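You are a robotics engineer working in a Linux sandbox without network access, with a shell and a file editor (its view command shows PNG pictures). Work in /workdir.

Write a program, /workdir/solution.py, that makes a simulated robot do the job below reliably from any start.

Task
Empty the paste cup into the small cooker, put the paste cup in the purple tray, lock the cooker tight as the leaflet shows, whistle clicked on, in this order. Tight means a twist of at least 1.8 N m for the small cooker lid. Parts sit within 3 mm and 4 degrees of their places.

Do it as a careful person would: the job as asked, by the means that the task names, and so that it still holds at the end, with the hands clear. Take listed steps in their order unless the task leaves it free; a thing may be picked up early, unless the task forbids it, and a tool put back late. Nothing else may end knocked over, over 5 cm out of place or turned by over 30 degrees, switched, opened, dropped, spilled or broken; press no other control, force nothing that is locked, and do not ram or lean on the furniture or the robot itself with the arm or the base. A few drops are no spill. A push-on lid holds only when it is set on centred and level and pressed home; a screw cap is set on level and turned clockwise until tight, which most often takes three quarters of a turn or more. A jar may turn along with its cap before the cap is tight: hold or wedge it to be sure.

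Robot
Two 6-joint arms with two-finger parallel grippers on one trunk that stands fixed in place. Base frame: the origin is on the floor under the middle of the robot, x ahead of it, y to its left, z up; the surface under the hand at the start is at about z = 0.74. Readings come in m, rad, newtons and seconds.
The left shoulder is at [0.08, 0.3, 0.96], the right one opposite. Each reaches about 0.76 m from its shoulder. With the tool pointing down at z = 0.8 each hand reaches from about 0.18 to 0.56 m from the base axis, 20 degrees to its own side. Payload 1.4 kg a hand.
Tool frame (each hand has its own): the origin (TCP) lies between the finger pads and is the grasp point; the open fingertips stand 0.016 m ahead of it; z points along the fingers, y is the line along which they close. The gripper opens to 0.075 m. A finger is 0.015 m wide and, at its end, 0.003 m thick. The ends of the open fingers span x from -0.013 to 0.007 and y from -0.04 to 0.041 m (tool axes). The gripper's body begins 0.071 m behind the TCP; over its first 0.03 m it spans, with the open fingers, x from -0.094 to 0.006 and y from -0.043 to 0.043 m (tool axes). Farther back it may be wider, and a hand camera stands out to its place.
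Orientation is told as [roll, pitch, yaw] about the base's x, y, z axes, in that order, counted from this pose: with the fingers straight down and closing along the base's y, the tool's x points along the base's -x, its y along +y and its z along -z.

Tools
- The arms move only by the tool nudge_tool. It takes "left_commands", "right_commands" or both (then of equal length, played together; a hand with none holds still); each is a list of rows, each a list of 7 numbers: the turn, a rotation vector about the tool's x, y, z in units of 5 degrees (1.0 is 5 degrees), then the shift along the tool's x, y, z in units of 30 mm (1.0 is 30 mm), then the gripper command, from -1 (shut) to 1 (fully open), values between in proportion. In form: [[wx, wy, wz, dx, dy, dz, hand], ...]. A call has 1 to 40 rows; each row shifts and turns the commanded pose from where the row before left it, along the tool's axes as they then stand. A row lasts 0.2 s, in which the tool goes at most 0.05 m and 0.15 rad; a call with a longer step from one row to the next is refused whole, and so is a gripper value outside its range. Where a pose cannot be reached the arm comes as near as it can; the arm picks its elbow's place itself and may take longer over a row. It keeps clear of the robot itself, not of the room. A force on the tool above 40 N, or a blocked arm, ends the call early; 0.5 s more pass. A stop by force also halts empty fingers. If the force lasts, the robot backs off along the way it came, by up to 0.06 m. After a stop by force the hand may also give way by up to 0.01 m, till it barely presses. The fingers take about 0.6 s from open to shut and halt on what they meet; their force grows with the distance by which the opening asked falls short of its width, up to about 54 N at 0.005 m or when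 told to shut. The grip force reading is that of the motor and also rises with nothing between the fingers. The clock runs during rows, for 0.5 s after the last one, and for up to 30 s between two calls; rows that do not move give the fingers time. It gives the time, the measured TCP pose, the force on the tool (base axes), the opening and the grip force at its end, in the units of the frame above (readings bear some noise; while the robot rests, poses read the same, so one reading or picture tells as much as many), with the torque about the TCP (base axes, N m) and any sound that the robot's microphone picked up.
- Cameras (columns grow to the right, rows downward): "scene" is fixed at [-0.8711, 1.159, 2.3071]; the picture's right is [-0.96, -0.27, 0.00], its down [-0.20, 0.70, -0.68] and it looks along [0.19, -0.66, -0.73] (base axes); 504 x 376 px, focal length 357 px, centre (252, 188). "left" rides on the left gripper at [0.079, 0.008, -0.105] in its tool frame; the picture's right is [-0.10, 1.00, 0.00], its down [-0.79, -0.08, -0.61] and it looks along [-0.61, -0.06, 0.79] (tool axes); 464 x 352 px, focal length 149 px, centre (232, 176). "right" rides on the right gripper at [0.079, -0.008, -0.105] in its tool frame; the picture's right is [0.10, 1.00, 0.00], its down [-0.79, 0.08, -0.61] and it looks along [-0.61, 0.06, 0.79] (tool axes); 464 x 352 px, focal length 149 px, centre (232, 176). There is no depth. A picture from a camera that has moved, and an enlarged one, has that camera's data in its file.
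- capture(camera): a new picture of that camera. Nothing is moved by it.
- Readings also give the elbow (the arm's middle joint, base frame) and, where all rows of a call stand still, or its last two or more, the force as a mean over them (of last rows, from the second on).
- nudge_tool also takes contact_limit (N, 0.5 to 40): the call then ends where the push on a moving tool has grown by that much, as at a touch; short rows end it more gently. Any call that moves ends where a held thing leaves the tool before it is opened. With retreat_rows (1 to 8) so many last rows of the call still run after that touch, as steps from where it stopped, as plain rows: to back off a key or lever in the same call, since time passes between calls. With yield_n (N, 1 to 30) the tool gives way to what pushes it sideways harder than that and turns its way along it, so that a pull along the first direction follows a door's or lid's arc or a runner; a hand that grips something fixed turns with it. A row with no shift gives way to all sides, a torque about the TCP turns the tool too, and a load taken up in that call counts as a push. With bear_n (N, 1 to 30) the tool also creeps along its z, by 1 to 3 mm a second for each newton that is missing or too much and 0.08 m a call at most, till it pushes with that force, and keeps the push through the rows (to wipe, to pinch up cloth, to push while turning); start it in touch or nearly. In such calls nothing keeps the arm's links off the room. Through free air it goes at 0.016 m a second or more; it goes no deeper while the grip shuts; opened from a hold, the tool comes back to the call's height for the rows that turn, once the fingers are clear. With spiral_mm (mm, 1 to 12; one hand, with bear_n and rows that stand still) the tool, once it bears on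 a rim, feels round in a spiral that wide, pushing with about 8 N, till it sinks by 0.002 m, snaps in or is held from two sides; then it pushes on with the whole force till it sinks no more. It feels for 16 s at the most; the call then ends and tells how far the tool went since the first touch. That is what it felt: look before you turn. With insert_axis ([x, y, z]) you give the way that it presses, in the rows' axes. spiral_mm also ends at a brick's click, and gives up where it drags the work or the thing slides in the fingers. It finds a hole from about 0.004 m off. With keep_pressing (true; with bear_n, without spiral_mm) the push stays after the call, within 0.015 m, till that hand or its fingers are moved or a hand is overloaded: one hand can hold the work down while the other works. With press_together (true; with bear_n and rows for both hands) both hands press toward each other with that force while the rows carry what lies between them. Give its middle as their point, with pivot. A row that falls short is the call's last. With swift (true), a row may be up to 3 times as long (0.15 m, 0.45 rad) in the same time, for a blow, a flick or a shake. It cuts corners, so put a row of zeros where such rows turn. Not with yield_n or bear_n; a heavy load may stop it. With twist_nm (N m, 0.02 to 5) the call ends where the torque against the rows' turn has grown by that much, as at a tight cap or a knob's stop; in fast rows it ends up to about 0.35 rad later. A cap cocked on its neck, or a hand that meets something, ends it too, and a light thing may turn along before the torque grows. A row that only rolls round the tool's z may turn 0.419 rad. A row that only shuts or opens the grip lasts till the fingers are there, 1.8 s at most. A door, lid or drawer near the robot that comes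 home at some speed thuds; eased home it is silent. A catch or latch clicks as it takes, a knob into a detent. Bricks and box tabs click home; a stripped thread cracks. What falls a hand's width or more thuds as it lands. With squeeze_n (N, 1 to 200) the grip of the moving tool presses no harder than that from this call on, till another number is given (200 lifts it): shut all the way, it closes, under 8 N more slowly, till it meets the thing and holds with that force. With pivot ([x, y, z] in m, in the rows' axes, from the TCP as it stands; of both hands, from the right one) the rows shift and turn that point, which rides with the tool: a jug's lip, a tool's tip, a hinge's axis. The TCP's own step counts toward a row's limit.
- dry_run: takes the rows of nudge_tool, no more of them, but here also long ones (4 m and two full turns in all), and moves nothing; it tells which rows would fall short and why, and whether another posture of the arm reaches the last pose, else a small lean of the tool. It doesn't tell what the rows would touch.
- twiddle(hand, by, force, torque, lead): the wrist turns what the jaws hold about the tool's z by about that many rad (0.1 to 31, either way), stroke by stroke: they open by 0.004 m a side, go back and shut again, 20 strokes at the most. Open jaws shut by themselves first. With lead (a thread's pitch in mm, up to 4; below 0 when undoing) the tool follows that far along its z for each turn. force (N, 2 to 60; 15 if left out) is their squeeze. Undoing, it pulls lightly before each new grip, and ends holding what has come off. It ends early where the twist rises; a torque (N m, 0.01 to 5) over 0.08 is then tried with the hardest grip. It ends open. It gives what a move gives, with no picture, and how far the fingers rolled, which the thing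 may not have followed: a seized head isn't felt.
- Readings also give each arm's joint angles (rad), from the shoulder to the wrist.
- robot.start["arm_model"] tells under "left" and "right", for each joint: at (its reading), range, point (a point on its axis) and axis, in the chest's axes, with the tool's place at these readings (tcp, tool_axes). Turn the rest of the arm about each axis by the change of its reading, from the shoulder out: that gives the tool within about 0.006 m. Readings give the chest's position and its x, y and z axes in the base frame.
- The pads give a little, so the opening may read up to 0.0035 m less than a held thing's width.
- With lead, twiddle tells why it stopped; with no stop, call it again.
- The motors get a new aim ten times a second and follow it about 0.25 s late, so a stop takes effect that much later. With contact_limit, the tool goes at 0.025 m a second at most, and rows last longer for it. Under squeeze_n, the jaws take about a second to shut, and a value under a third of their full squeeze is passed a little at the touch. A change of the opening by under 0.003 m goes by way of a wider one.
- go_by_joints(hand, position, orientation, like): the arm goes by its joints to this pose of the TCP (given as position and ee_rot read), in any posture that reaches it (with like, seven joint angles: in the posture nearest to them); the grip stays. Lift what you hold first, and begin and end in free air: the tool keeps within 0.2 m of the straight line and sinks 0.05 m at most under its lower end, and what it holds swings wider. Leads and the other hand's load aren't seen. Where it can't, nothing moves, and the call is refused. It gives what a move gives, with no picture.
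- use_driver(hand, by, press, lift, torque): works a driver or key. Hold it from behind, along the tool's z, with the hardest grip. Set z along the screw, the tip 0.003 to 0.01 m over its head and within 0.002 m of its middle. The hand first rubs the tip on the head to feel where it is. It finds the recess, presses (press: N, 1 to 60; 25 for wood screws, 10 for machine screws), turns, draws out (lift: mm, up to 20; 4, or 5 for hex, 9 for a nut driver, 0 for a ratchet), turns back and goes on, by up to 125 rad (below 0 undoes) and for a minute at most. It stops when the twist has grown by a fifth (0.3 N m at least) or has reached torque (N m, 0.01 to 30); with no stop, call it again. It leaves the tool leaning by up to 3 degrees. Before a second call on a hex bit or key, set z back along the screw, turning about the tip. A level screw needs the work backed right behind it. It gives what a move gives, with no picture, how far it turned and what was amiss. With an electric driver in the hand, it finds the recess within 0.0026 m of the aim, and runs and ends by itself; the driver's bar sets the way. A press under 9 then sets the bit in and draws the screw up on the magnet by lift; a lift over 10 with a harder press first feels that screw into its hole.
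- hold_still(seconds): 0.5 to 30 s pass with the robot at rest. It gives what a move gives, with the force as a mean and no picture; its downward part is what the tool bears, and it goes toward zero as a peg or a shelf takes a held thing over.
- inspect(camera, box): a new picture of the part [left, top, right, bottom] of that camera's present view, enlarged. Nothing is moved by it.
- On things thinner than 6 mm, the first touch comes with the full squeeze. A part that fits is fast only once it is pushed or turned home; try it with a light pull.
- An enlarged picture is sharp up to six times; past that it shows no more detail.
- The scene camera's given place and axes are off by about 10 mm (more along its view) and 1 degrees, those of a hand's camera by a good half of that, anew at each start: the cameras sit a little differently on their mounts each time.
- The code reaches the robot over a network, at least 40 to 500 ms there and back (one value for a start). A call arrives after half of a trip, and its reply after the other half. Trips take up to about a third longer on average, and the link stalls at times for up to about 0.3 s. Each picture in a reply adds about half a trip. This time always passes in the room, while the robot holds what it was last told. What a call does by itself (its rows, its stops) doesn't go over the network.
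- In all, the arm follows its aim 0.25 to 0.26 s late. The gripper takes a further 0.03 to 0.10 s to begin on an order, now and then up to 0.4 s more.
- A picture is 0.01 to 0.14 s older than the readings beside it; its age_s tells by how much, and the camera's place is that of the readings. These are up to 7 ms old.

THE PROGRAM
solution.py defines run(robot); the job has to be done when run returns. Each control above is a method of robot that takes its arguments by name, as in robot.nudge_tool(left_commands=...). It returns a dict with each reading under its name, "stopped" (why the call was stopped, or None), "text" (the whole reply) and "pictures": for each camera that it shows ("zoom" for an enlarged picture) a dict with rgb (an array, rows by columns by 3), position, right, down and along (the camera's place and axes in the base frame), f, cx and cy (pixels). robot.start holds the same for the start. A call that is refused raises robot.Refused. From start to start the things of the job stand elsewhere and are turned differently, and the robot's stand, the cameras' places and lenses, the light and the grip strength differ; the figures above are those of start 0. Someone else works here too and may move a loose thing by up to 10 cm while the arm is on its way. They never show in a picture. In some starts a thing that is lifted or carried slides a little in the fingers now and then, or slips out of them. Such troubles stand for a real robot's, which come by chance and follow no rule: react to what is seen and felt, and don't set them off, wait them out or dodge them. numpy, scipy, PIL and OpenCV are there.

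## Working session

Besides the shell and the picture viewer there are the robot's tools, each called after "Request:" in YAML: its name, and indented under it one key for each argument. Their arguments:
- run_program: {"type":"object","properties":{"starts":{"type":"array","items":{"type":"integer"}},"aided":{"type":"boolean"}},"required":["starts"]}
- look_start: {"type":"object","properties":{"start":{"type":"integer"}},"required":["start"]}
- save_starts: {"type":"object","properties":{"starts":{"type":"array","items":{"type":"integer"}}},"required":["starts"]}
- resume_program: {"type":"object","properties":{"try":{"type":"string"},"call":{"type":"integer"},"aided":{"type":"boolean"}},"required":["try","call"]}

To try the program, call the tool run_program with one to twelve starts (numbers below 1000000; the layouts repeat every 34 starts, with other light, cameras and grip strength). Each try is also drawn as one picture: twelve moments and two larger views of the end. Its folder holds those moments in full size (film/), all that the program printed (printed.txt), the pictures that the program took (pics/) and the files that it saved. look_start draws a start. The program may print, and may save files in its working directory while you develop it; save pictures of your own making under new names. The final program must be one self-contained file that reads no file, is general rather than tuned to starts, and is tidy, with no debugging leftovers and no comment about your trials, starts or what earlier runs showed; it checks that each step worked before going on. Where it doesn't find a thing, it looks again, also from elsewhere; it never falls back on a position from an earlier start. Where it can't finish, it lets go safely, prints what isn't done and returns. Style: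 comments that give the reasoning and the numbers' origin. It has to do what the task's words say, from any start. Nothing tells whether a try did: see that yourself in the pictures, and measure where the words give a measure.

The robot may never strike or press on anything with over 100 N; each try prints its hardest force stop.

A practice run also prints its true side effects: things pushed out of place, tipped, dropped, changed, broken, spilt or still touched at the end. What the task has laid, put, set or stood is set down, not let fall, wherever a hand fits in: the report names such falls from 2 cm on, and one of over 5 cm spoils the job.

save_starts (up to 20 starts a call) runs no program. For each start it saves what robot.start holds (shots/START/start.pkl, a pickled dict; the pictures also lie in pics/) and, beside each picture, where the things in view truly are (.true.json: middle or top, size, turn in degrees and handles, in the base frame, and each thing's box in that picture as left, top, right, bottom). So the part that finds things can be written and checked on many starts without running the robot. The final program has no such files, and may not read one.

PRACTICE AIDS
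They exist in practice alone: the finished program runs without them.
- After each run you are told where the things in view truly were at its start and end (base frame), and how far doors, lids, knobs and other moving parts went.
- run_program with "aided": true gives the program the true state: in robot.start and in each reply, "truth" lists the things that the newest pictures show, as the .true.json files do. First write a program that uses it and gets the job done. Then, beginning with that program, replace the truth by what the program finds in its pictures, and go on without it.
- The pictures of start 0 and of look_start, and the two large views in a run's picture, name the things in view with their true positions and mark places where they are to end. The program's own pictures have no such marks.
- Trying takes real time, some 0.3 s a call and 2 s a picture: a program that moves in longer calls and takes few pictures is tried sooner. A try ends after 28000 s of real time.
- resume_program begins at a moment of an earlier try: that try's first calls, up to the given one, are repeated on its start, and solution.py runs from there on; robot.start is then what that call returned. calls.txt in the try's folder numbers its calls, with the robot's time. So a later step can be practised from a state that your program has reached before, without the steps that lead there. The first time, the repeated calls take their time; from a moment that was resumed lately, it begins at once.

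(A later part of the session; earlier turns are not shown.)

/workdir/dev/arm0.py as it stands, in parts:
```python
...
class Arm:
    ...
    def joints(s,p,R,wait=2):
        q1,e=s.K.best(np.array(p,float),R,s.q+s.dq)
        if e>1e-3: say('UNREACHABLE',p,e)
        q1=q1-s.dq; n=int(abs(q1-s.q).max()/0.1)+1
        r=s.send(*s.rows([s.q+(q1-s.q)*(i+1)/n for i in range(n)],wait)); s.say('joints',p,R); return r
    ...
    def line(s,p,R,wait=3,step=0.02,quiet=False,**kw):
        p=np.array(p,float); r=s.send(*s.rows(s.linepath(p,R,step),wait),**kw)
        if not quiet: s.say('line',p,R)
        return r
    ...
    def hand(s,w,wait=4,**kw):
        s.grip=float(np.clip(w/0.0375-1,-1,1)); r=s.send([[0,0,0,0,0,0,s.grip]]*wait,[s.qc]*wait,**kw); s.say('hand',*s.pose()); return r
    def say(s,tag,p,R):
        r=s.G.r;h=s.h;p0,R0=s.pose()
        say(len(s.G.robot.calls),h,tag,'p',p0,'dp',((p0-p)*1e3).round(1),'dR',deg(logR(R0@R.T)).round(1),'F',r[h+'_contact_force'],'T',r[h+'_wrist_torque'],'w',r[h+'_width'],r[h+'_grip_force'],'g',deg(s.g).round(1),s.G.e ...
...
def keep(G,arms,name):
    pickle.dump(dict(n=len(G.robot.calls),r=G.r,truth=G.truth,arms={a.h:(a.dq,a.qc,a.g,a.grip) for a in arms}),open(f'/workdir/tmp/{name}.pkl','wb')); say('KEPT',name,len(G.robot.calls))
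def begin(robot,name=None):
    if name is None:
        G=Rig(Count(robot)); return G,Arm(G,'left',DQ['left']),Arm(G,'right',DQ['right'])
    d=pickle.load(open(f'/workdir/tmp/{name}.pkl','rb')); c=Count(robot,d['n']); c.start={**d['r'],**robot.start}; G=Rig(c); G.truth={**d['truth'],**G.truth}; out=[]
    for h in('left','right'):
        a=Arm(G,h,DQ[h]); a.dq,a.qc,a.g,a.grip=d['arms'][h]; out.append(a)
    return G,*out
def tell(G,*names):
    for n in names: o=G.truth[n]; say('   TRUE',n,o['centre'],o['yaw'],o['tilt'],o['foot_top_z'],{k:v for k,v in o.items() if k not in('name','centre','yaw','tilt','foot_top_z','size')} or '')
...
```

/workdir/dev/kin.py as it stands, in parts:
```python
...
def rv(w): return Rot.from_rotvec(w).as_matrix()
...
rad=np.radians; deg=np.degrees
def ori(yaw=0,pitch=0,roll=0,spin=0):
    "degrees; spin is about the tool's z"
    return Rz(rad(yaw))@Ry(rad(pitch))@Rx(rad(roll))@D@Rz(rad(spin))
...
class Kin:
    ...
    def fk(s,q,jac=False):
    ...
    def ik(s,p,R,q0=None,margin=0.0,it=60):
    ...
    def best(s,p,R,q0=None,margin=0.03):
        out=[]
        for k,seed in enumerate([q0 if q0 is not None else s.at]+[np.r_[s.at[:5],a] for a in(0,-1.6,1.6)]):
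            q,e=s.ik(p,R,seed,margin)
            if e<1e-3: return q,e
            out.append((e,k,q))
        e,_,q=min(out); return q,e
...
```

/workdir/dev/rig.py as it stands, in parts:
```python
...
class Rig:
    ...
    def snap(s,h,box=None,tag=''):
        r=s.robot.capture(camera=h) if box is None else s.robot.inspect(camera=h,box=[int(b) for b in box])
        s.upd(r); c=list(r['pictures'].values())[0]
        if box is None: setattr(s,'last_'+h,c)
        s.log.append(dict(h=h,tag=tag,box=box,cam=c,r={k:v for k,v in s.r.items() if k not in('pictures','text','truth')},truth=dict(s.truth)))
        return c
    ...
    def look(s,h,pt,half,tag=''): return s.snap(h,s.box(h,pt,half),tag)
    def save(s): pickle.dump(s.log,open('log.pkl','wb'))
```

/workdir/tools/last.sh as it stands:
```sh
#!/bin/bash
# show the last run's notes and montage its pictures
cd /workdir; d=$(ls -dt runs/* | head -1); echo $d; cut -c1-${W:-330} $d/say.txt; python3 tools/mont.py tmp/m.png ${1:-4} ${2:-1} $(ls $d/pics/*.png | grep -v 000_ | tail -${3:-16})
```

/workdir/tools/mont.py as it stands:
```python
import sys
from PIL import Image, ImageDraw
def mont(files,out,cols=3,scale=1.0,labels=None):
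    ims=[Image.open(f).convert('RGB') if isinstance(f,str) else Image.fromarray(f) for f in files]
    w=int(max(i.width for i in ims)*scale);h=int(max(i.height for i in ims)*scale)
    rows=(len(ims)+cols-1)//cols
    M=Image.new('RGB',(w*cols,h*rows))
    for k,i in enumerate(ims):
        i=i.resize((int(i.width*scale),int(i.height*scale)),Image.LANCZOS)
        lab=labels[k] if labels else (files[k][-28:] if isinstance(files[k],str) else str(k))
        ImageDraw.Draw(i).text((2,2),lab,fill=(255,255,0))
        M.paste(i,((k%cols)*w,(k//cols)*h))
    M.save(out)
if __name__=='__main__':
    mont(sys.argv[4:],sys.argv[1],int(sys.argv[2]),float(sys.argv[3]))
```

View /workdir/tmp/m.png

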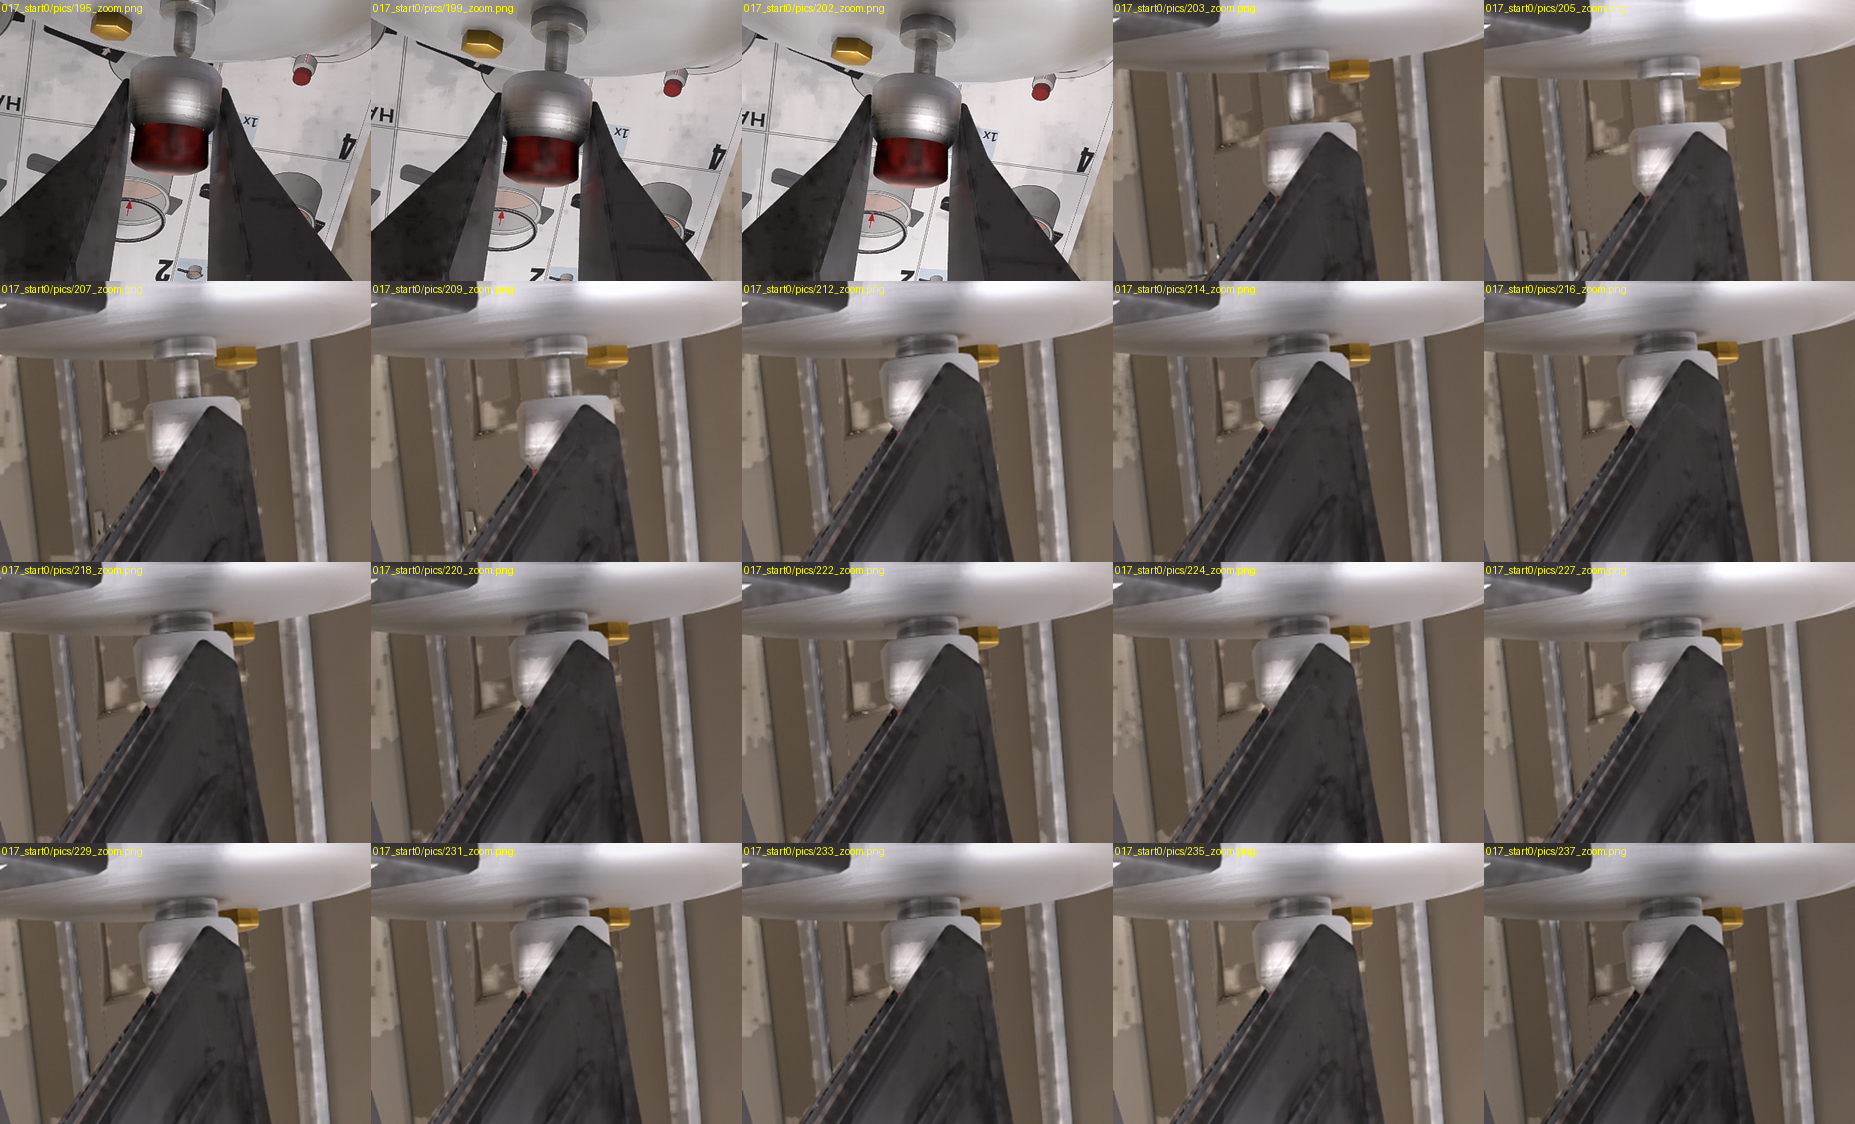

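```bash
cd /workdir && cat > tmp/a.py <<'EOF'
import sys,pickle; sys.path.insert(0,'dev')
from rig import *
st=pickle.load(open('shots/0/start.pkl','rb'))
for h in('right',):
    K=Kin(st,h); p,R,J,P=K.fk(K.at,True); print(p); print(P); print(K.ax); print('in tool',(P-p)@R); print(K.rng)
    print(np.linalg.norm(np.diff(P,axis=0),axis=1))
    for z in(0.76,0.80,0.87,0.92,1.0):
        out=[]
        for pit in(0,-15,-30,-40,-50,-60,-70):
            ok=[x for x in np.arange(0.15,0.85,0.01) if K.best(np.array([x,-0.3,z]),ori(0,pit))[1]<1e-3]
            out.append('%d:%.2f-%.2f'%(pit,ok[0]-.06,ok[-1]-.06) if ok else '-')
        print(z,out)
print([ (s,np.round(pickle.load(open(f'shots/{s}/start.pkl','rb'))['chest position'],3).tolist()) for s in range(0,40,3)])
EOF
python3 tmp/a.py; python3 tools/mont.py tmp/m.png 2 1.6 runs/014_start0/film/$(ls runs/014_start0/film | tail -1) runs/014_start0/film/$(ls runs/014_start0/film | tail -2 | head -1); ls runs/014_start0/film
```

```text
[ 0.3978 -0.298   0.884 ]
[[ 0.06   -0.3     0.919 ]
 [ 0.08   -0.2999  0.9599]
 [ 0.1979 -0.2996  1.1961]
 [ 0.4398 -0.299   1.1246]
 [ 0.48   -0.2989  1.051 ]
 [ 0.4407 -0.2987  1.0153]]
[[ 0.      0.      1.    ]
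 [-0.0026  1.      0.    ]
 [-0.0026  1.      0.    ]
 [-0.0026  1.      0.    ]
 [-1.     -0.0026 -0.0083]
 [ 0.0082  0.0092 -0.9999]]
in tool [[ 0.3375  0.0024 -0.0378]
 [ 0.3172  0.0026 -0.0785]
 [ 0.1973  0.0036 -0.3137]
 [-0.044   0.0007 -0.2402]
 [-0.0836 -0.0004 -0.1663]
 [-0.044  -0.     -0.1309]]
[[-2.5831  3.0194]
 [-1.5359  2.0595]
 [ 0.0349  3.0543]
 [-1.5359  1.5359]
 [ 0.0349  3.1067]
 [-2.0595  2.0595]]
[0.0455 0.264  0.2522 0.0839 0.0531]
0.76 ['0:0.09-0.49', '-15:0.13-0.55', '-30:0.19-0.61', '-40:0.24-0.65', '-50:0.27-0.69', '-60:0.32-0.72', '-70:0.42-0.74']
0.8 ['0:0.09-0.48', '-15:0.09-0.55', '-30:0.17-0.61', '-40:0.22-0.65', '-50:0.27-0.69', '-60:0.30-0.72', '-70:0.38-0.74']
0.87 ['0:0.09-0.46', '-15:0.09-0.53', '-30:0.09-0.60', '-40:0.11-0.64', '-50:0.16-0.68', '-60:0.27-0.71', '-70:0.32-0.74']
0.92 ['0:0.09-0.43', '-15:0.09-0.51', '-30:0.09-0.58', '-40:0.09-0.62', '-50:0.13-0.67', '-60:0.18-0.71', '-70:0.27-0.74']
1.0 ['0:0.11-0.34', '-15:0.09-0.46', '-30:0.09-0.54', '-40:0.09-0.59', '-50:0.09-0.64', '-60:0.12-0.68', '-70:0.18-0.72']
[(0, [-0.0, 0.0, 0.96]), (3, [-0.0, 0.0, 0.96]), (6, [-0.0, 0.0, 0.96]), (9, [0.0, -0.0, 0.96]), (12, [0.0, 0.0, 0.96]), (15, [0.0, -0.0, 0.96]), (18, [-0.0, -0.0, 0.96]), (21, [0.0, -0.0, 0.96]), (24, [-0.0, 0.0, 0.96]), (27, [0.0, -0.0, 0.96]), (30, [0.0, 0.0, 0.96]), (33, [-0.0, 0.0, 0.96]), (36, [0.0, -0.0, 0.96]), (39, [0.0, -0.0, 0.96])]
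00_120s.png
01_126s.png
02_133s.png
03_133s.png
04_140s.png
05_148s.png
06_156s.png
07_165s.png
08_176s.png
09_176s.png
10_177s.png
11_177s.png
```

View /workdir/runs/016_start0/film.png

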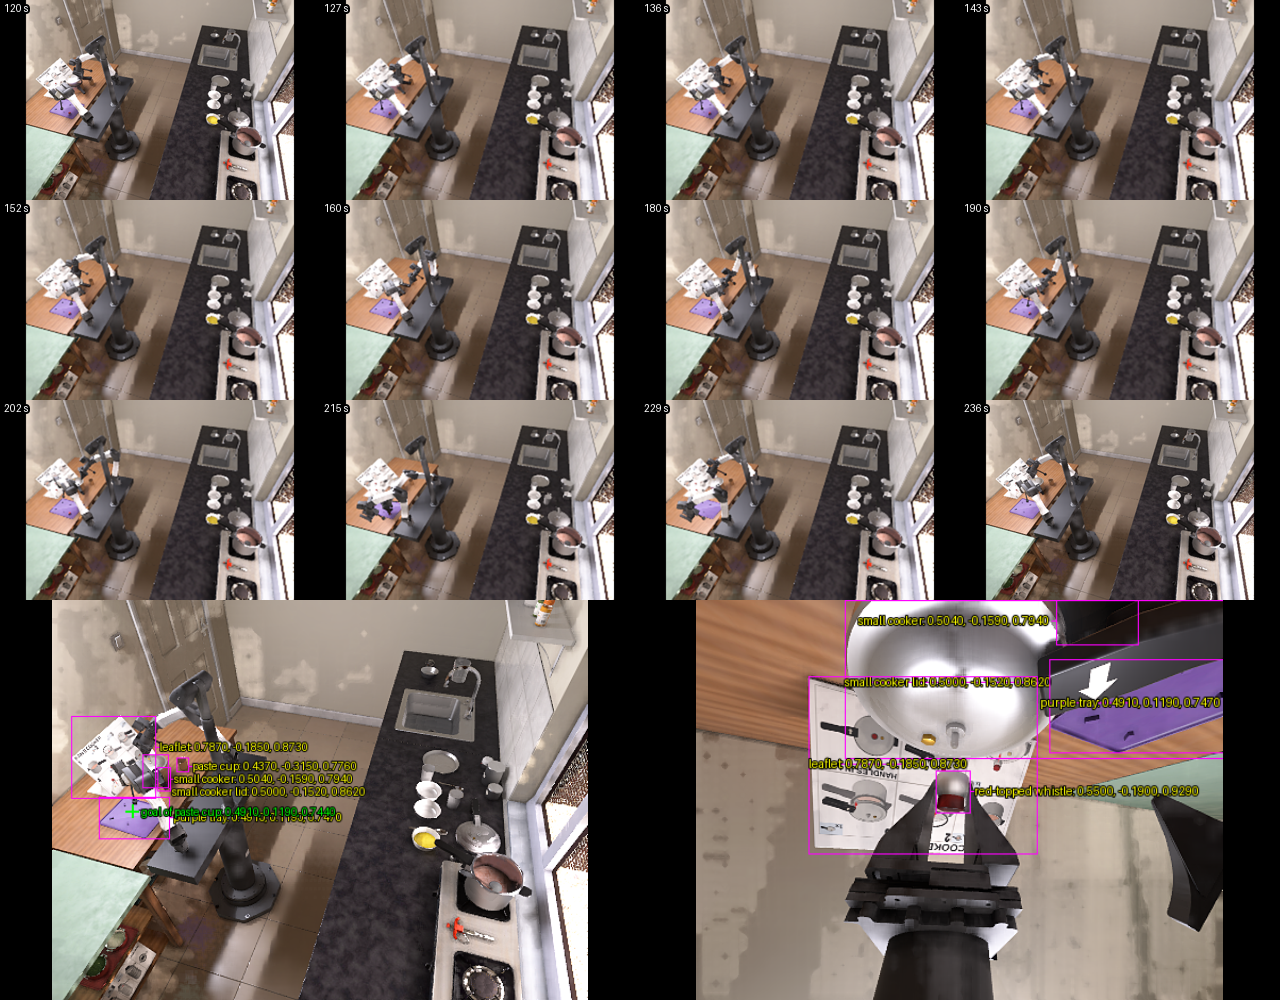

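```bash
cd /workdir && cat > tmp/pour.py <<'EOF'
import sys,pickle; sys.path.insert(0,'/workdir/dev')
from rig import *
def u(a): return np.array([np.cos(rad(a)),np.sin(rad(a)),0])
def boxp(x,y,z): return [(a,b,c) for a in x for b in y for c in z]
HAND=np.array(boxp((-.006,.006),(-.032,.032),(.016,))+boxp((-.085,.006),(-.06,.06),(-.06,))+boxp((-.094,.006),(-.048,.048),(-.07,-.1))+boxp((-.08,-.008),(-.036,.036),(-.17,))+boxp((.06,.1),(-.025,.025),(-.09,-.13)))
def plan(K,pot,g,psi,beta,T,up=0.025):
    O=ori(psi,g); d=u(psi+beta); ax=np.cross([0,0,1],d); lip=O.T@(0.028*d+[0,0,up]); cup=np.array([O.T@(0.028*u(a)+[0,0,z]) for a in range(0,360,45) for z in(up,up-.072)])
    out=[];q=None
    for t in np.linspace(0,T,14):
        R=rv(ax*rad(t))@O; h=0.012-((np.vstack([HAND,cup])-lip)@R.T)[:,2].min(); p=pot-0.01*d+[0,0,h]-R@lip
        q1,e=(K.best(p,R,None,0.06) if q is None else K.ik(p,R,q,0.06,25))
        if e>1e-3 or (q is not None and abs(q1-q).max()>0.6): return None
        q=q1; out.append((t,h,p,R,q))
    return out
if __name__=='__main__':
  st=pickle.load(open('/workdir/shots/0/start.pkl','rb'))
  for h,pot in(('right',[.556,-.184,.848]),('left',[.556,-.04,.848]),('right',[.46,.05,.848])):
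    K=Kin(st,h); az=deg(np.arctan2(pot[1]-K.pt[0][1],pot[0]-.06)); print(h,pot,az)
    for g in(-55,-35):
     for T in(110,130):
      res=[]
      for psi in range(-120,121,15):
        for beta in range(-180,180,15):
            o=plan(K,np.array(pot),g,az+psi,beta,T)
            if o: res.append((round(max(x[1] for x in o if x[0]>55),3),psi,beta))
      print(g,T,len(res),[(float(a),b,c) for a,b,c in sorted(res)[:7]])
EOF
time python3 tmp/pour.py
```

```text
Still running in the background as job /tmp/bash_jobs.1000/5405e5836811 (pid 2698).
```

```bash
cd /workdir && kill -- -$(cat /tmp/bash_jobs.1000/5405e5836811/pid); cat /tmp/bash_jobs.1000/5405e5836811/stdout; python3 - <<'EOF'
import sys,pickle; sys.path.insert(0,'tools')
from mont import mont
ims=[];lab=[]
for s in range(1,37):
    st=pickle.load(open(f'shots/{s}/start.pkl','rb')); ims.append(st['pictures']['right']['rgb'][:230]); lab.append(str(s))
mont(ims,'tmp/m.png',6,0.7,lab)
EOF
```

```text
right [0.556, -0.184, 0.848] 13.163232489699489
-55 110 28 [(0.048, -60, -30), (0.048, -45, -30), (0.048, 60, 30), (0.049, 45, 30), (0.052, -60, -45), (0.052, -45, -45), (0.052, -30, -45)]
-55 130 2 [(0.066, -60, -30), (0.066, 60, 30)]
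-35 110 4 [(0.068, -60, -30), (0.068, 60, 30), (0.074, -45, -45), (0.074, 45, 45)]
-35 130 0 []
left [0.556, -0.04, 0.848] -34.43000877917291
-55 110 20 [(0.052, -45, -45), (0.052, 45, 45), (0.061, -30, -60), (0.061, -15, -60), (0.061, 15, 60), (0.061, 30, 60), (0.067, -45, -75)]
-55 130 0 []
-35 110 0 []
-35 130 0 []
right [0.46, 0.05, 0.848] 41.18592516570964
-55 110 26 [(0.049, -60, -30), (0.049, 60, 30), (0.052, -60, -45), (0.052, -45, -45), (0.052, -30, -45), (0.052, 30, 45), (0.052, 45, 45)]
-55 130 3 [(0.066, -60, -30), (0.066, 60, 30), (0.074, 30, 45)]
-35 110 4 [(0.068, -60, -30), (0.068, 60, 30), (0.074, -45, -45), (0.074, 45, 45)]
-35 130 0 []bash: kill: (-2698) - No such process
```

View /workdir/tmp/m.png

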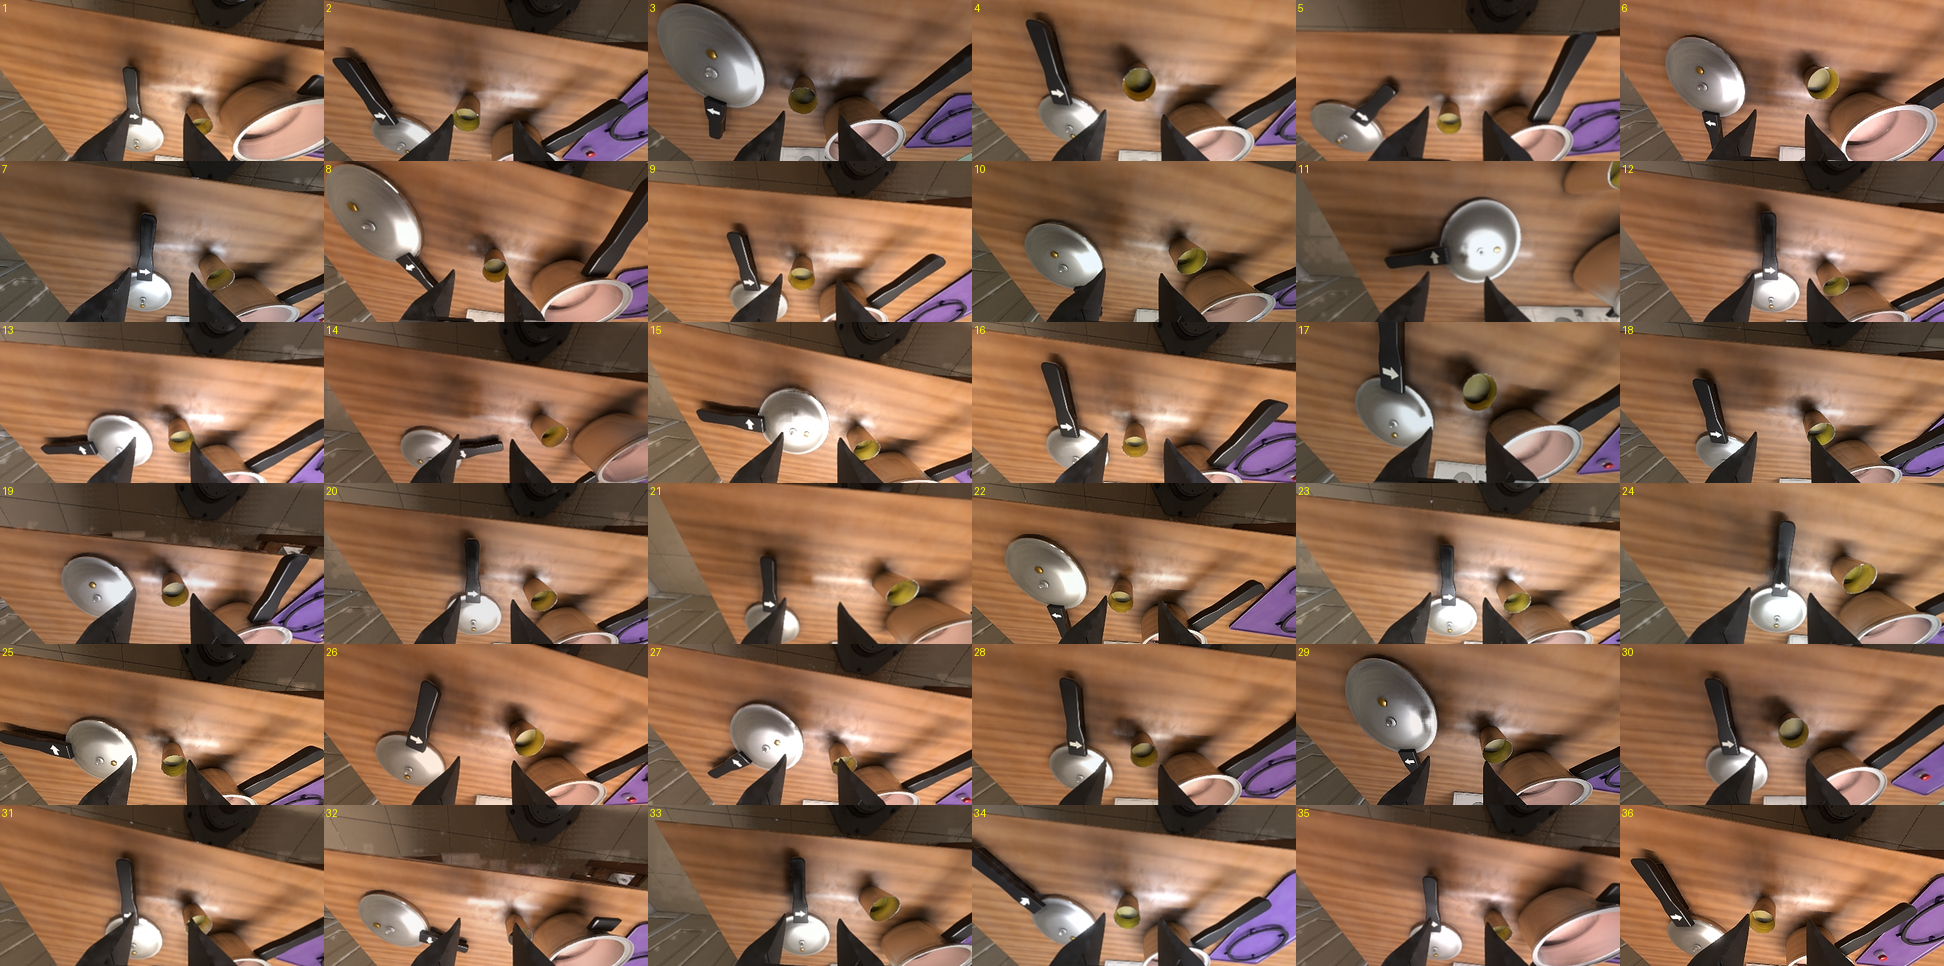

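```bash
cd /workdir && cat > solution.py <<'EOF'
import sys; sys.path[:0]=['/workdir/dev','/workdir/tmp']
from arm0 import *
from pour import plan
CUP='paste cup'
def run(robot):
    G,L,R=begin(robot)
    L.line([0.4,0.3,0.98],ori(0,-15)); R.line([0.4,-0.3,0.98],ori(0,-15))
    c=np.array([0.437,-0.315,0.787]); O=ori(-2,-55); pot=np.array([0.5558,-0.184,0.848])
    R.joints(c+[-0.04,0,0.12],O); G.snap('right'); R.line(c+[-0.04,0,0.035],O); G.snap('right'); R.line(c,O); R.line(c,O); G.snap('right'); R.hand(0); G.snap('right'); tell(G,CUP)
    R.line(c+[0,0,0.14],O); G.snap('right'); tell(G,CUP)
    L.joints([0.52,0.05,0.95],ori(-70,-55)); G.look('left',pot,0.12)
    o=plan(R.K,pot,-55,13+60,30,130); say(o and [round(x[1],3) for x in o])
    R.line(o[0][2]+[0,0,0.01],o[0][3]); G.look('left',pot+[0,0,.04],0.12)
    keep(G,(L,R),'p1')
    for t,h,p,O,q in o[3:]:
        if t>=60: h2=max(h,0.045)
        R.line(p+[0,0,0.008],O,wait=5,step=0.01); G.look('left',pot+[0,0,.04],0.1); say(t); tell(G,CUP)
    G.robot.hold_still(seconds=5); G.look('left',pot+[0,0,.04],0.1)
    G.save()
EOF
```

```text
(no output)
```

Request:
run_program:
  starts: [0]
  aided: true

```text
start 0: the program ran to its end; ended at 64 s after 41 calls; force stops 0; side effects: kanji cup is still touched; picture: runs/018_start0/film.png
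truly, at the start (base frame, m): paste cup middle [0.437, -0.315, 0.776], turned -90.0 degrees; small cooker middle [0.509, -0.157, 0.794], turned 150.0 degrees; kanji tray top [0.491, 0.119, 0.744], turned -93.0 degrees; gasket middle [0.546, 0.115, 0.757], turned -93.0 degrees; small cooker lid middle [0.468, -0.527, 0.765], turned -145.0 degrees; red-topped whistle middle [0.41, 0.184, 0.759], turned 87.0 degrees; purple tray middle [0.491, 0.119, 0.747], turned -93.0 degrees; leaflet middle [0.787, -0.185, 0.873], turned -90.0 degrees
truly, at the end (base frame, m): paste cup middle [0.558, -0.206, 0.967], turned 32.0 degrees; small cooker middle [0.509, -0.157, 0.794], turned 150.0 degrees; kanji tray top [0.491, 0.119, 0.744], turned -93.0 degrees; gasket middle [0.546, 0.115, 0.757], turned -93.0 degrees; small cooker lid middle [0.468, -0.527, 0.765], turned -145.0 degrees; red-topped whistle middle [0.41, 0.184, 0.759], turned 87.0 degrees; purple tray middle [0.491, 0.119, 0.747], turned -93.0 degrees; leaflet middle [0.787, -0.185, 0.873], turned -90.0 degrees
```

```bash
cd /workdir && W=220 tools/last.sh 5 0.8 20
```

```text
runs/018_start0
1 left line p [0.4    0.2995 0.98  ] dp [-0.  -0.5  0. ] dR [-0.3  0.1 -0. ] F [1.0, -0.2, -1.2] T [-0.02, 0.02, -0.04] w 0.0751 0.1 g [0.  0.  0.  0.  0.2 0. ] 
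2 right line p [ 0.3997 -0.2992  0.9788] dp [-0.3  0.8 -1.2] dR [ 0.1  0.2 -0.2] F [-0.2, 0.1, -1.2] T [0.04, -0.05, 0.02] w 0.0752 0.1 g [0. 0. 0. 0. 0. 0.] 
3 right joints p [ 0.3963 -0.3149  0.9066] dp [-0.7  0.1 -0.4] dR [ 0.1  0.6 -0.1] F [2.0, 0.7, 0.1] T [0.0, 0.05, -0.04] w 0.0752 0.1 g [ 0.   0.   0.1 -0.7  0.   0. ] 
5 right line p [ 0.3919 -0.3144  0.8187] dp [-5.1  0.6 -3.3] dR [0.2 0.7 0.2] F [-0.3, 1.0, 2.3] T [0.01, 0.04, -0.02] w 0.0752 0.1 g [ 0.   0.   0.1 -0.7  0.   0. ] 
7 right line p [ 0.4372 -0.3151  0.787 ] dp [ 0.2 -0.1  0. ] dR [ 0.  -0.3  0.2] F [-1.4, -0.2, 1.5] T [-0.02, 0.05, 0.02] w 0.0752 0.0 g [ 0.   0.   0.1 -0.7  0.1  0. ] 
8 right line p [ 0.4395 -0.3153  0.7888] dp [ 2.5 -0.3  1.8] dR [-0.  -0.6  0.1] F [-0.3, -0.9, -2.0] T [-0.01, -0.03, -0.01] w 0.0752 0.0 g [ 0.1  0.   0.1 -0.5  0.3  0.1] 
10 right hand p [ 0.4396 -0.3152  0.7889] dp [0. 0. 0.] dR [0. 0. 0.] F [0.0, -0.8, -1.1] T [0.01, -0.02, 0.01] w 0.0536 53.9 g [ 0.1  0.   0.1 -0.5  0.3  0.1] 
   TRUE paste cup [0.437, -0.315, 0.776] -90.0 0 [0.74, 0.812] 
12 right line p [ 0.4321 -0.3158  0.9194] dp [-4.9 -0.8 -7.6] dR [-0.1  1.2 -0.2] F [0.2, -0.3, -3.2] T [-0.01, -0.05, -0.03] w 0.0536 53.3 g [ 0.1  0.  -0.4 -0.5  0.3  0.1] 
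   TRUE paste cup [0.427, -0.315, 0.904] -90.0 2 [0.867, 0.941] 
14 left joints p [0.519  0.0518 0.9494] dp [-1.   1.8 -0.6] dR [0.9 0.4 0.6] F [-2.3, 1.4, -0.8] T [0.06, 0.02, 0.02] w 0.0751 0.0 g [ 0.   0.   0.  -0.7 -0.7  0. ] 
[np.float64(0.084), np.float64(0.083), np.float64(0.079), np.float64(0.074), np.float64(0.067), np.float64(0.058), np.float64(0.047), np.float64(0.036), np.float64(0.024), np.float64(0.014), np.float64(0.027), np.float64
16 right line p [ 0.5653 -0.2246  0.9156] dp [ 1.  -3.5 -1.4] dR [-1.2 -0.2 -0.4] F [-3.1, 0.4, -2.6] T [-0.01, -0.02, -0.01] w 0.0536 54.1 g [ 0.1  0.  -0.5 -0.5 -0.9  0.1] 
KEPT p1 17
18 right line p [ 0.5643 -0.2248  0.9113] dp [ -2.    4.7 -11. ] dR [0.8 1.5 0.6] F [2.9, -0.1, -0.8] T [0.02, 0.03, -0.01] w 0.0536 54.1 g [ 0.1 -1.1 -0.5 -0.5 -0.1  0.1] 
30.0
   TRUE paste cup [0.564, -0.233, 0.899] -11.0 30 [0.85, 0.949] 
20 right line p [ 0.5657 -0.2295  0.9231] dp [-0.7  0.8  1.5] dR [ 0.2 -0.  -0.1] F [2.6, 0.8, -1.0] T [0.06, 0.06, -0.02] w 0.0536 53.6 g [ 0.1 -1.1 -0.5 -0.5  0.1 -0. ] 
40.0
   TRUE paste cup [0.566, -0.24, 0.913] -9.0 41 [0.861, 0.965] 
22 right line p [ 0.5662 -0.2272  0.9198] dp [-0.2  2.8  0.6] dR [0.4 0.1 0.4] F [2.5, -0.7, -0.5] T [0.08, 0.05, 0.0] w 0.0536 54.0 g [ 0.1 -1.1 -0.5 -0.8  0.6 -0. ] 
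50.0
   TRUE paste cup [0.566, -0.239, 0.912] -6.0 51 [0.86, 0.964] 
24 right line p [ 0.5654 -0.2289  0.9167] dp [-0.6 -0.4  1.6] dR [ 0.2 -0.3  0. ] F [-0.4, -0.9, -1.2] T [0.06, 0.03, 0.0] w 0.0536 53.9 g [ 0.1 -0.8 -0.5 -0.8  0.7 -0. ] 
60.0
   TRUE paste cup [0.566, -0.242, 0.912] -2.0 61 [0.861, 0.962] 
26 right line p [ 0.5659 -0.2243  0.9149] dp [0.5 1.7 5.2] dR [ 0.6 -0.3  0.1] F [0.6, -0.8, -0.6] T [0.04, 0.01, 0.0] w 0.0537 54.0 g [ 0.1 -0.3 -0.3 -1.   1.1 -0.1] 
70.0
   TRUE paste cup [0.567, -0.238, 0.912] 3.0 70 [0.864, 0.96] 
28 right line p [ 0.5657 -0.2217  0.9047] dp [1.  0.7 1.7] dR [ 0.1 -0.7  0.3] F [0.7, -0.1, 0.6] T [0.01, 0.03, -0.01] w 0.0537 53.6 g [ 0.1  0.1 -0.3 -1.   1.1 -0.1] 
80.0
   TRUE paste cup [0.567, -0.236, 0.905] 8.0 81 [0.862, 0.948] 
30 right line p [ 0.5655 -0.2162  0.8994] dp [1.9 1.9 1.1] dR [ 0.3 -0.6  0.2] F [-1.2, -0.8, 0.0] T [0.09, 0.05, 0.0] w 0.0534 52.4 g [ 0.1  0.2 -0.3 -1.   1.1 -0.1] 
90.0
   TRUE paste cup [0.567, -0.231, 0.902] 13.0 91 [0.864, 0.941] 
32 right line p [ 0.5634 -0.2109  0.9131] dp [ 0.9  2.1 -2.2] dR [ 0.5 -0.4  0.1] F [-2.0, -2.3, -1.2] T [0.07, -0.01, -0.01] w 0.0534 52.4 g [ 0.1  0.2 -0.3 -0.4  1.3 -0.1] 
100.0
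   TRUE paste cup [0.565, -0.226, 0.918] 18.0 100 [0.874, 0.962] 
34 right line p [ 0.5604 -0.2076  0.9335] dp [-0.8 -0.3  2. ] dR [-0.4  0.2  0. ] F [-2.4, -2.2, -0.6] T [0.06, 0.07, 0.02] w 0.0534 51.9 g [ 0.1  0.2 -0.3 -0.4  1.3 -0.1] 
110.0
   TRUE paste cup [0.561, -0.221, 0.941] 24.0 111 [0.893, 0.989] 
36 right line p [ 0.5596 -0.2009  0.9435] dp [-0.1  0.3 -2.2] dR [ 0.  -0.   0.3] F [0.3, -0.1, 0.2] T [-0.01, 0.04, 0.0] w 0.0534 52.7 g [ 0.1  0.3 -0.3 -0.4  1.3 -0.1] 
120.0
   TRUE paste cup [0.561, -0.214, 0.953] 28.0 121 [0.902, 1.005] 
38 right line p [ 0.5574 -0.1951  0.9554] dp [-0.9 -0.2 -4. ] dR [-0.   0.3 -0. ] F [0.9, 1.9, -1.7] T [0.06, 0.04, 0.01] w 0.0534 52.5 g [ 0.1  0.3 -0.3 -0.5  1.3 -0.4] 
130.0
   TRUE paste cup [0.558, -0.206, 0.967] 32.0 131 [0.915, 1.019] 
```

View /workdir/tmp/m.png

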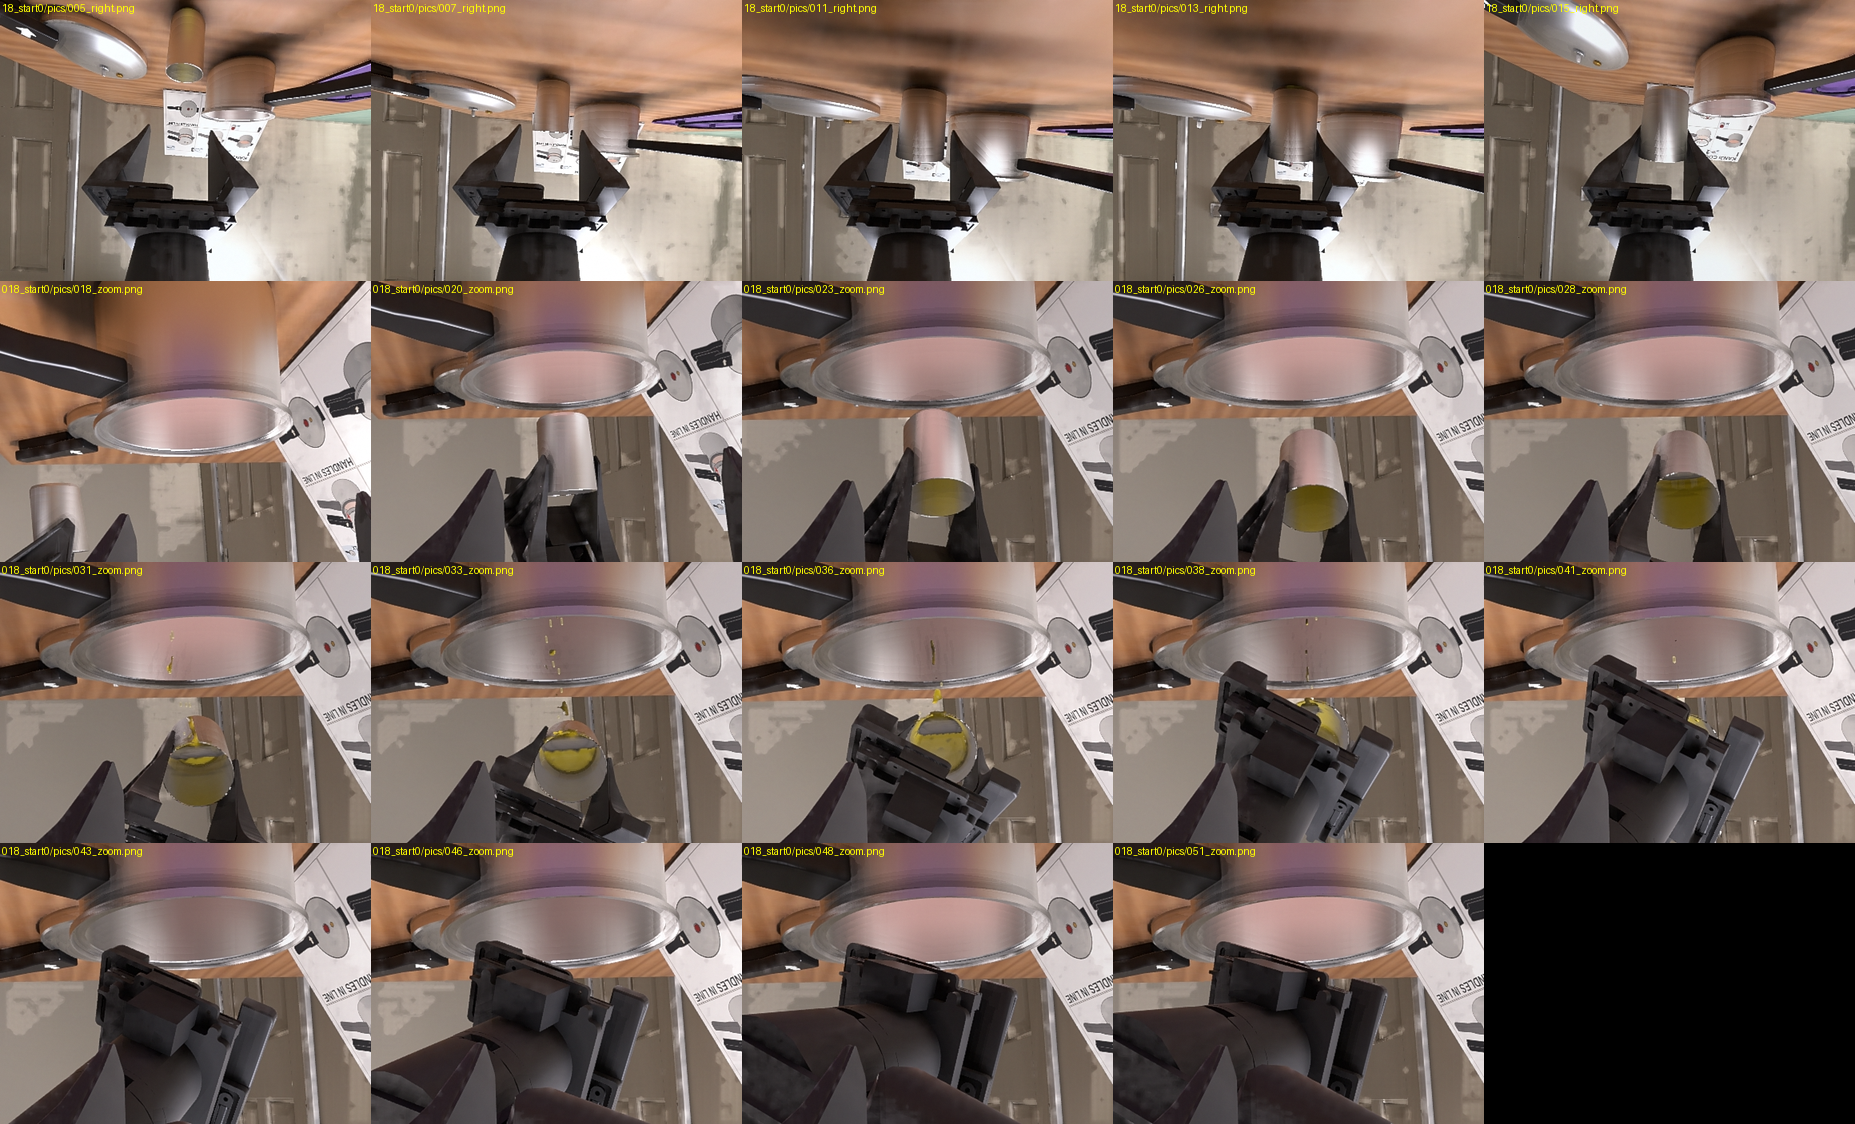

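```bash
cd /workdir && cat > solution.py <<'EOF'
import sys; sys.path[:0]=['/workdir/dev','/workdir/tmp']
from arm0 import *
from pour import plan
CUP='paste cup'
def run(robot):
    G,L,R=begin(robot,'p1'); pot=np.array([0.5558,-0.184,0.848])
    o=plan(R.K,pot,-55,13+60,30,130)
    for t,h,p,O,q in o[3:12]:
        R.line(p+[0,0,0.008],O,wait=0,step=0.01,quiet=True)
    for i in range(4): G.look('left',pot+[0,0,.02],0.07); G.robot.hold_still(seconds=1)
    for t,h,p,O,q in o[10::-2]:
        R.line(p+[0,0,0.012],O,wait=0,quiet=True)
    L.joints([0.35,0.42,1.0],ori(0,-30))
    c=np.array([0.40,0.05,0.791]); O=ori(50,-55)
    R.line(c+[0,0,0.14],O); R.line(c+[0,0,0.01],O); R.line(c-[0,0,0.006],O,step=0.004); G.snap('right'); tell(G,CUP); R.hand(0.075); R.line(c+[-0.04,-0.04,0.09],O); G.snap('right'); tell(G,CUP)
    R.joints(c+[0.03,0.03,0.13],ori(50,0)); G.snap('right'); G.look('right',c,0.05)
    R.joints(c+[0.05,0.05,0.09],ori(50,5)); G.snap('right'); G.look('right',c,0.05); G.look('right',pot,0.12)
    R.joints(pot+[-0.0,0,0.12],ori(10,-20)); G.snap('right');G.look('right',pot,0.12)
    G.save()
EOF
```

```text
(no output)
```

Request:
resume_program:
  try: "runs/018_start0"
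  call: 17
  aided: true

```text
start 0: the program ran to its end; ended at 91 s after 41 calls; force stops 0; side effects: none; picture: runs/019_start0/film.png
truly, at the start (base frame, m): paste cup middle [0.437, -0.315, 0.776], turned -90.0 degrees; small cooker middle [0.509, -0.157, 0.794], turned 150.0 degrees; kanji tray top [0.491, 0.119, 0.744], turned -93.0 degrees; gasket middle [0.546, 0.115, 0.757], turned -93.0 degrees; small cooker lid middle [0.468, -0.527, 0.765], turned -145.0 degrees; red-topped whistle middle [0.41, 0.184, 0.759], turned 87.0 degrees; purple tray middle [0.491, 0.119, 0.747], turned -93.0 degrees; leaflet middle [0.787, -0.185, 0.873], turned -90.0 degrees
truly, at the end (base frame, m): paste cup middle [0.404, 0.055, 0.78], turned -38.0 degrees; small cooker middle [0.509, -0.157, 0.794], turned 150.0 degrees; kanji tray top [0.491, 0.119, 0.744], turned -93.0 degrees; gasket middle [0.546, 0.115, 0.757], turned -93.0 degrees; small cooker lid middle [0.468, -0.527, 0.765], turned -145.0 degrees; red-topped whistle middle [0.41, 0.184, 0.759], turned 87.0 degrees; leaflet middle [0.787, -0.185, 0.873], turned -90.0 degrees; purple tray middle [0.491, 0.119, 0.747], turned -93.0 degrees
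```

```bash
cd /workdir && W=220 tools/last.sh 5 0.8 13
```

```text
runs/019_start0
41 left joints p [0.3545 0.4186 0.9997] dp [ 4.5 -1.4 -0.3] dR [-0.3 -1.4 -0.4] F [1.0, 0.0, 0.3] T [0.01, -0.02, -0.07] w 0.0751 0.0 g [0.  0.  0.  0.6 0.  0. ] 
42 right line p [0.3939 0.0528 0.9266] dp [-6.1  2.8 -4.4] dR [0.1 1.5 1.7] F [-2.1, -0.6, -0.4] T [-0.05, 0.03, 0.03] w 0.0535 52.5 g [-0.   0.6 -0.9 -0.5 -0.2  0.1] 
43 right line p [0.4009 0.0517 0.7989] dp [ 0.9  1.7 -2.1] dR [ 0.2  0.3 -0.1] F [0.4, 0.1, 0.5] T [-0.03, 0.04, 0.01] w 0.0535 52.3 g [-0.   0.6 -0.7 -0.5 -0.   0.1] 
44 right line p [0.4052 0.055  0.7936] dp [5.2 5.  8.6] dR [ 1.4 -1.2 -0.2] F [-1.4, -0.3, 3.9] T [-0.11, 0.15, 0.01] w 0.0535 53.2 g [-0.   0.7 -0.2 -0.5 -0.   0.1] 
   TRUE paste cup [0.403, 0.055, 0.781] -38.0 1 [0.744, 0.817] 
46 right hand p [0.4048 0.056  0.7947] dp [0. 0. 0.] dR [0. 0. 0.] F [0.2, 0.0, -1.1] T [-0.01, 0.0, 0.01] w 0.0747 0.1 g [-0.   0.8 -0.2 -0.5  0.1  0.1] 
47 right line p [0.3602 0.0082 0.8752] dp [ 0.2 -1.8 -5.8] dR [-0.3  0.2 -0.4] F [0.8, 1.3, -0.4] T [0.07, -0.02, 0.02] w 0.0747 0.1 g [-0.   0.3 -0.2  0.3  0.1 -0. ] 
   TRUE paste cup [0.404, 0.055, 0.78] -38.0 0 [0.744, 0.816] 
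UNREACHABLE [0.43  0.08  0.921] 0.051226983193256324
49 right joints p [0.4073 0.0546 0.9038] dp [-22.7 -25.4 -17.2] dR [ 8.3 -8.1  0.3] F [-3.5, -3.3, -1.1] T [0.05, 0.02, -0.02] w 0.0747 0.1 g [-0.   0.7 -0.7  0.6  0.1 -0. ] 
UNREACHABLE [0.45  0.1   0.881] 0.07321517518529876
52 right joints p [0.4082 0.0556 0.8541] dp [-41.8 -44.4 -26.9] dR [ 8.8 -8.7  0.2] F [-2.2, -2.3, -0.2] T [-0.06, 0.03, 0.0] w 0.0747 0.1 g [-0.   0.7 -0.7  0.6  0.1 -0. ] 
56 right joints p [ 0.5553 -0.1883  0.9572] dp [ -0.5  -4.3 -10.8] dR [-0.5  1.2 -0.2] F [0.6, 0.8, -0.8] T [0.05, -0.03, 0.04] w 0.0747 0.1 g [-0.   0.7 -2.5  1.1  0.1  0.1] 
```

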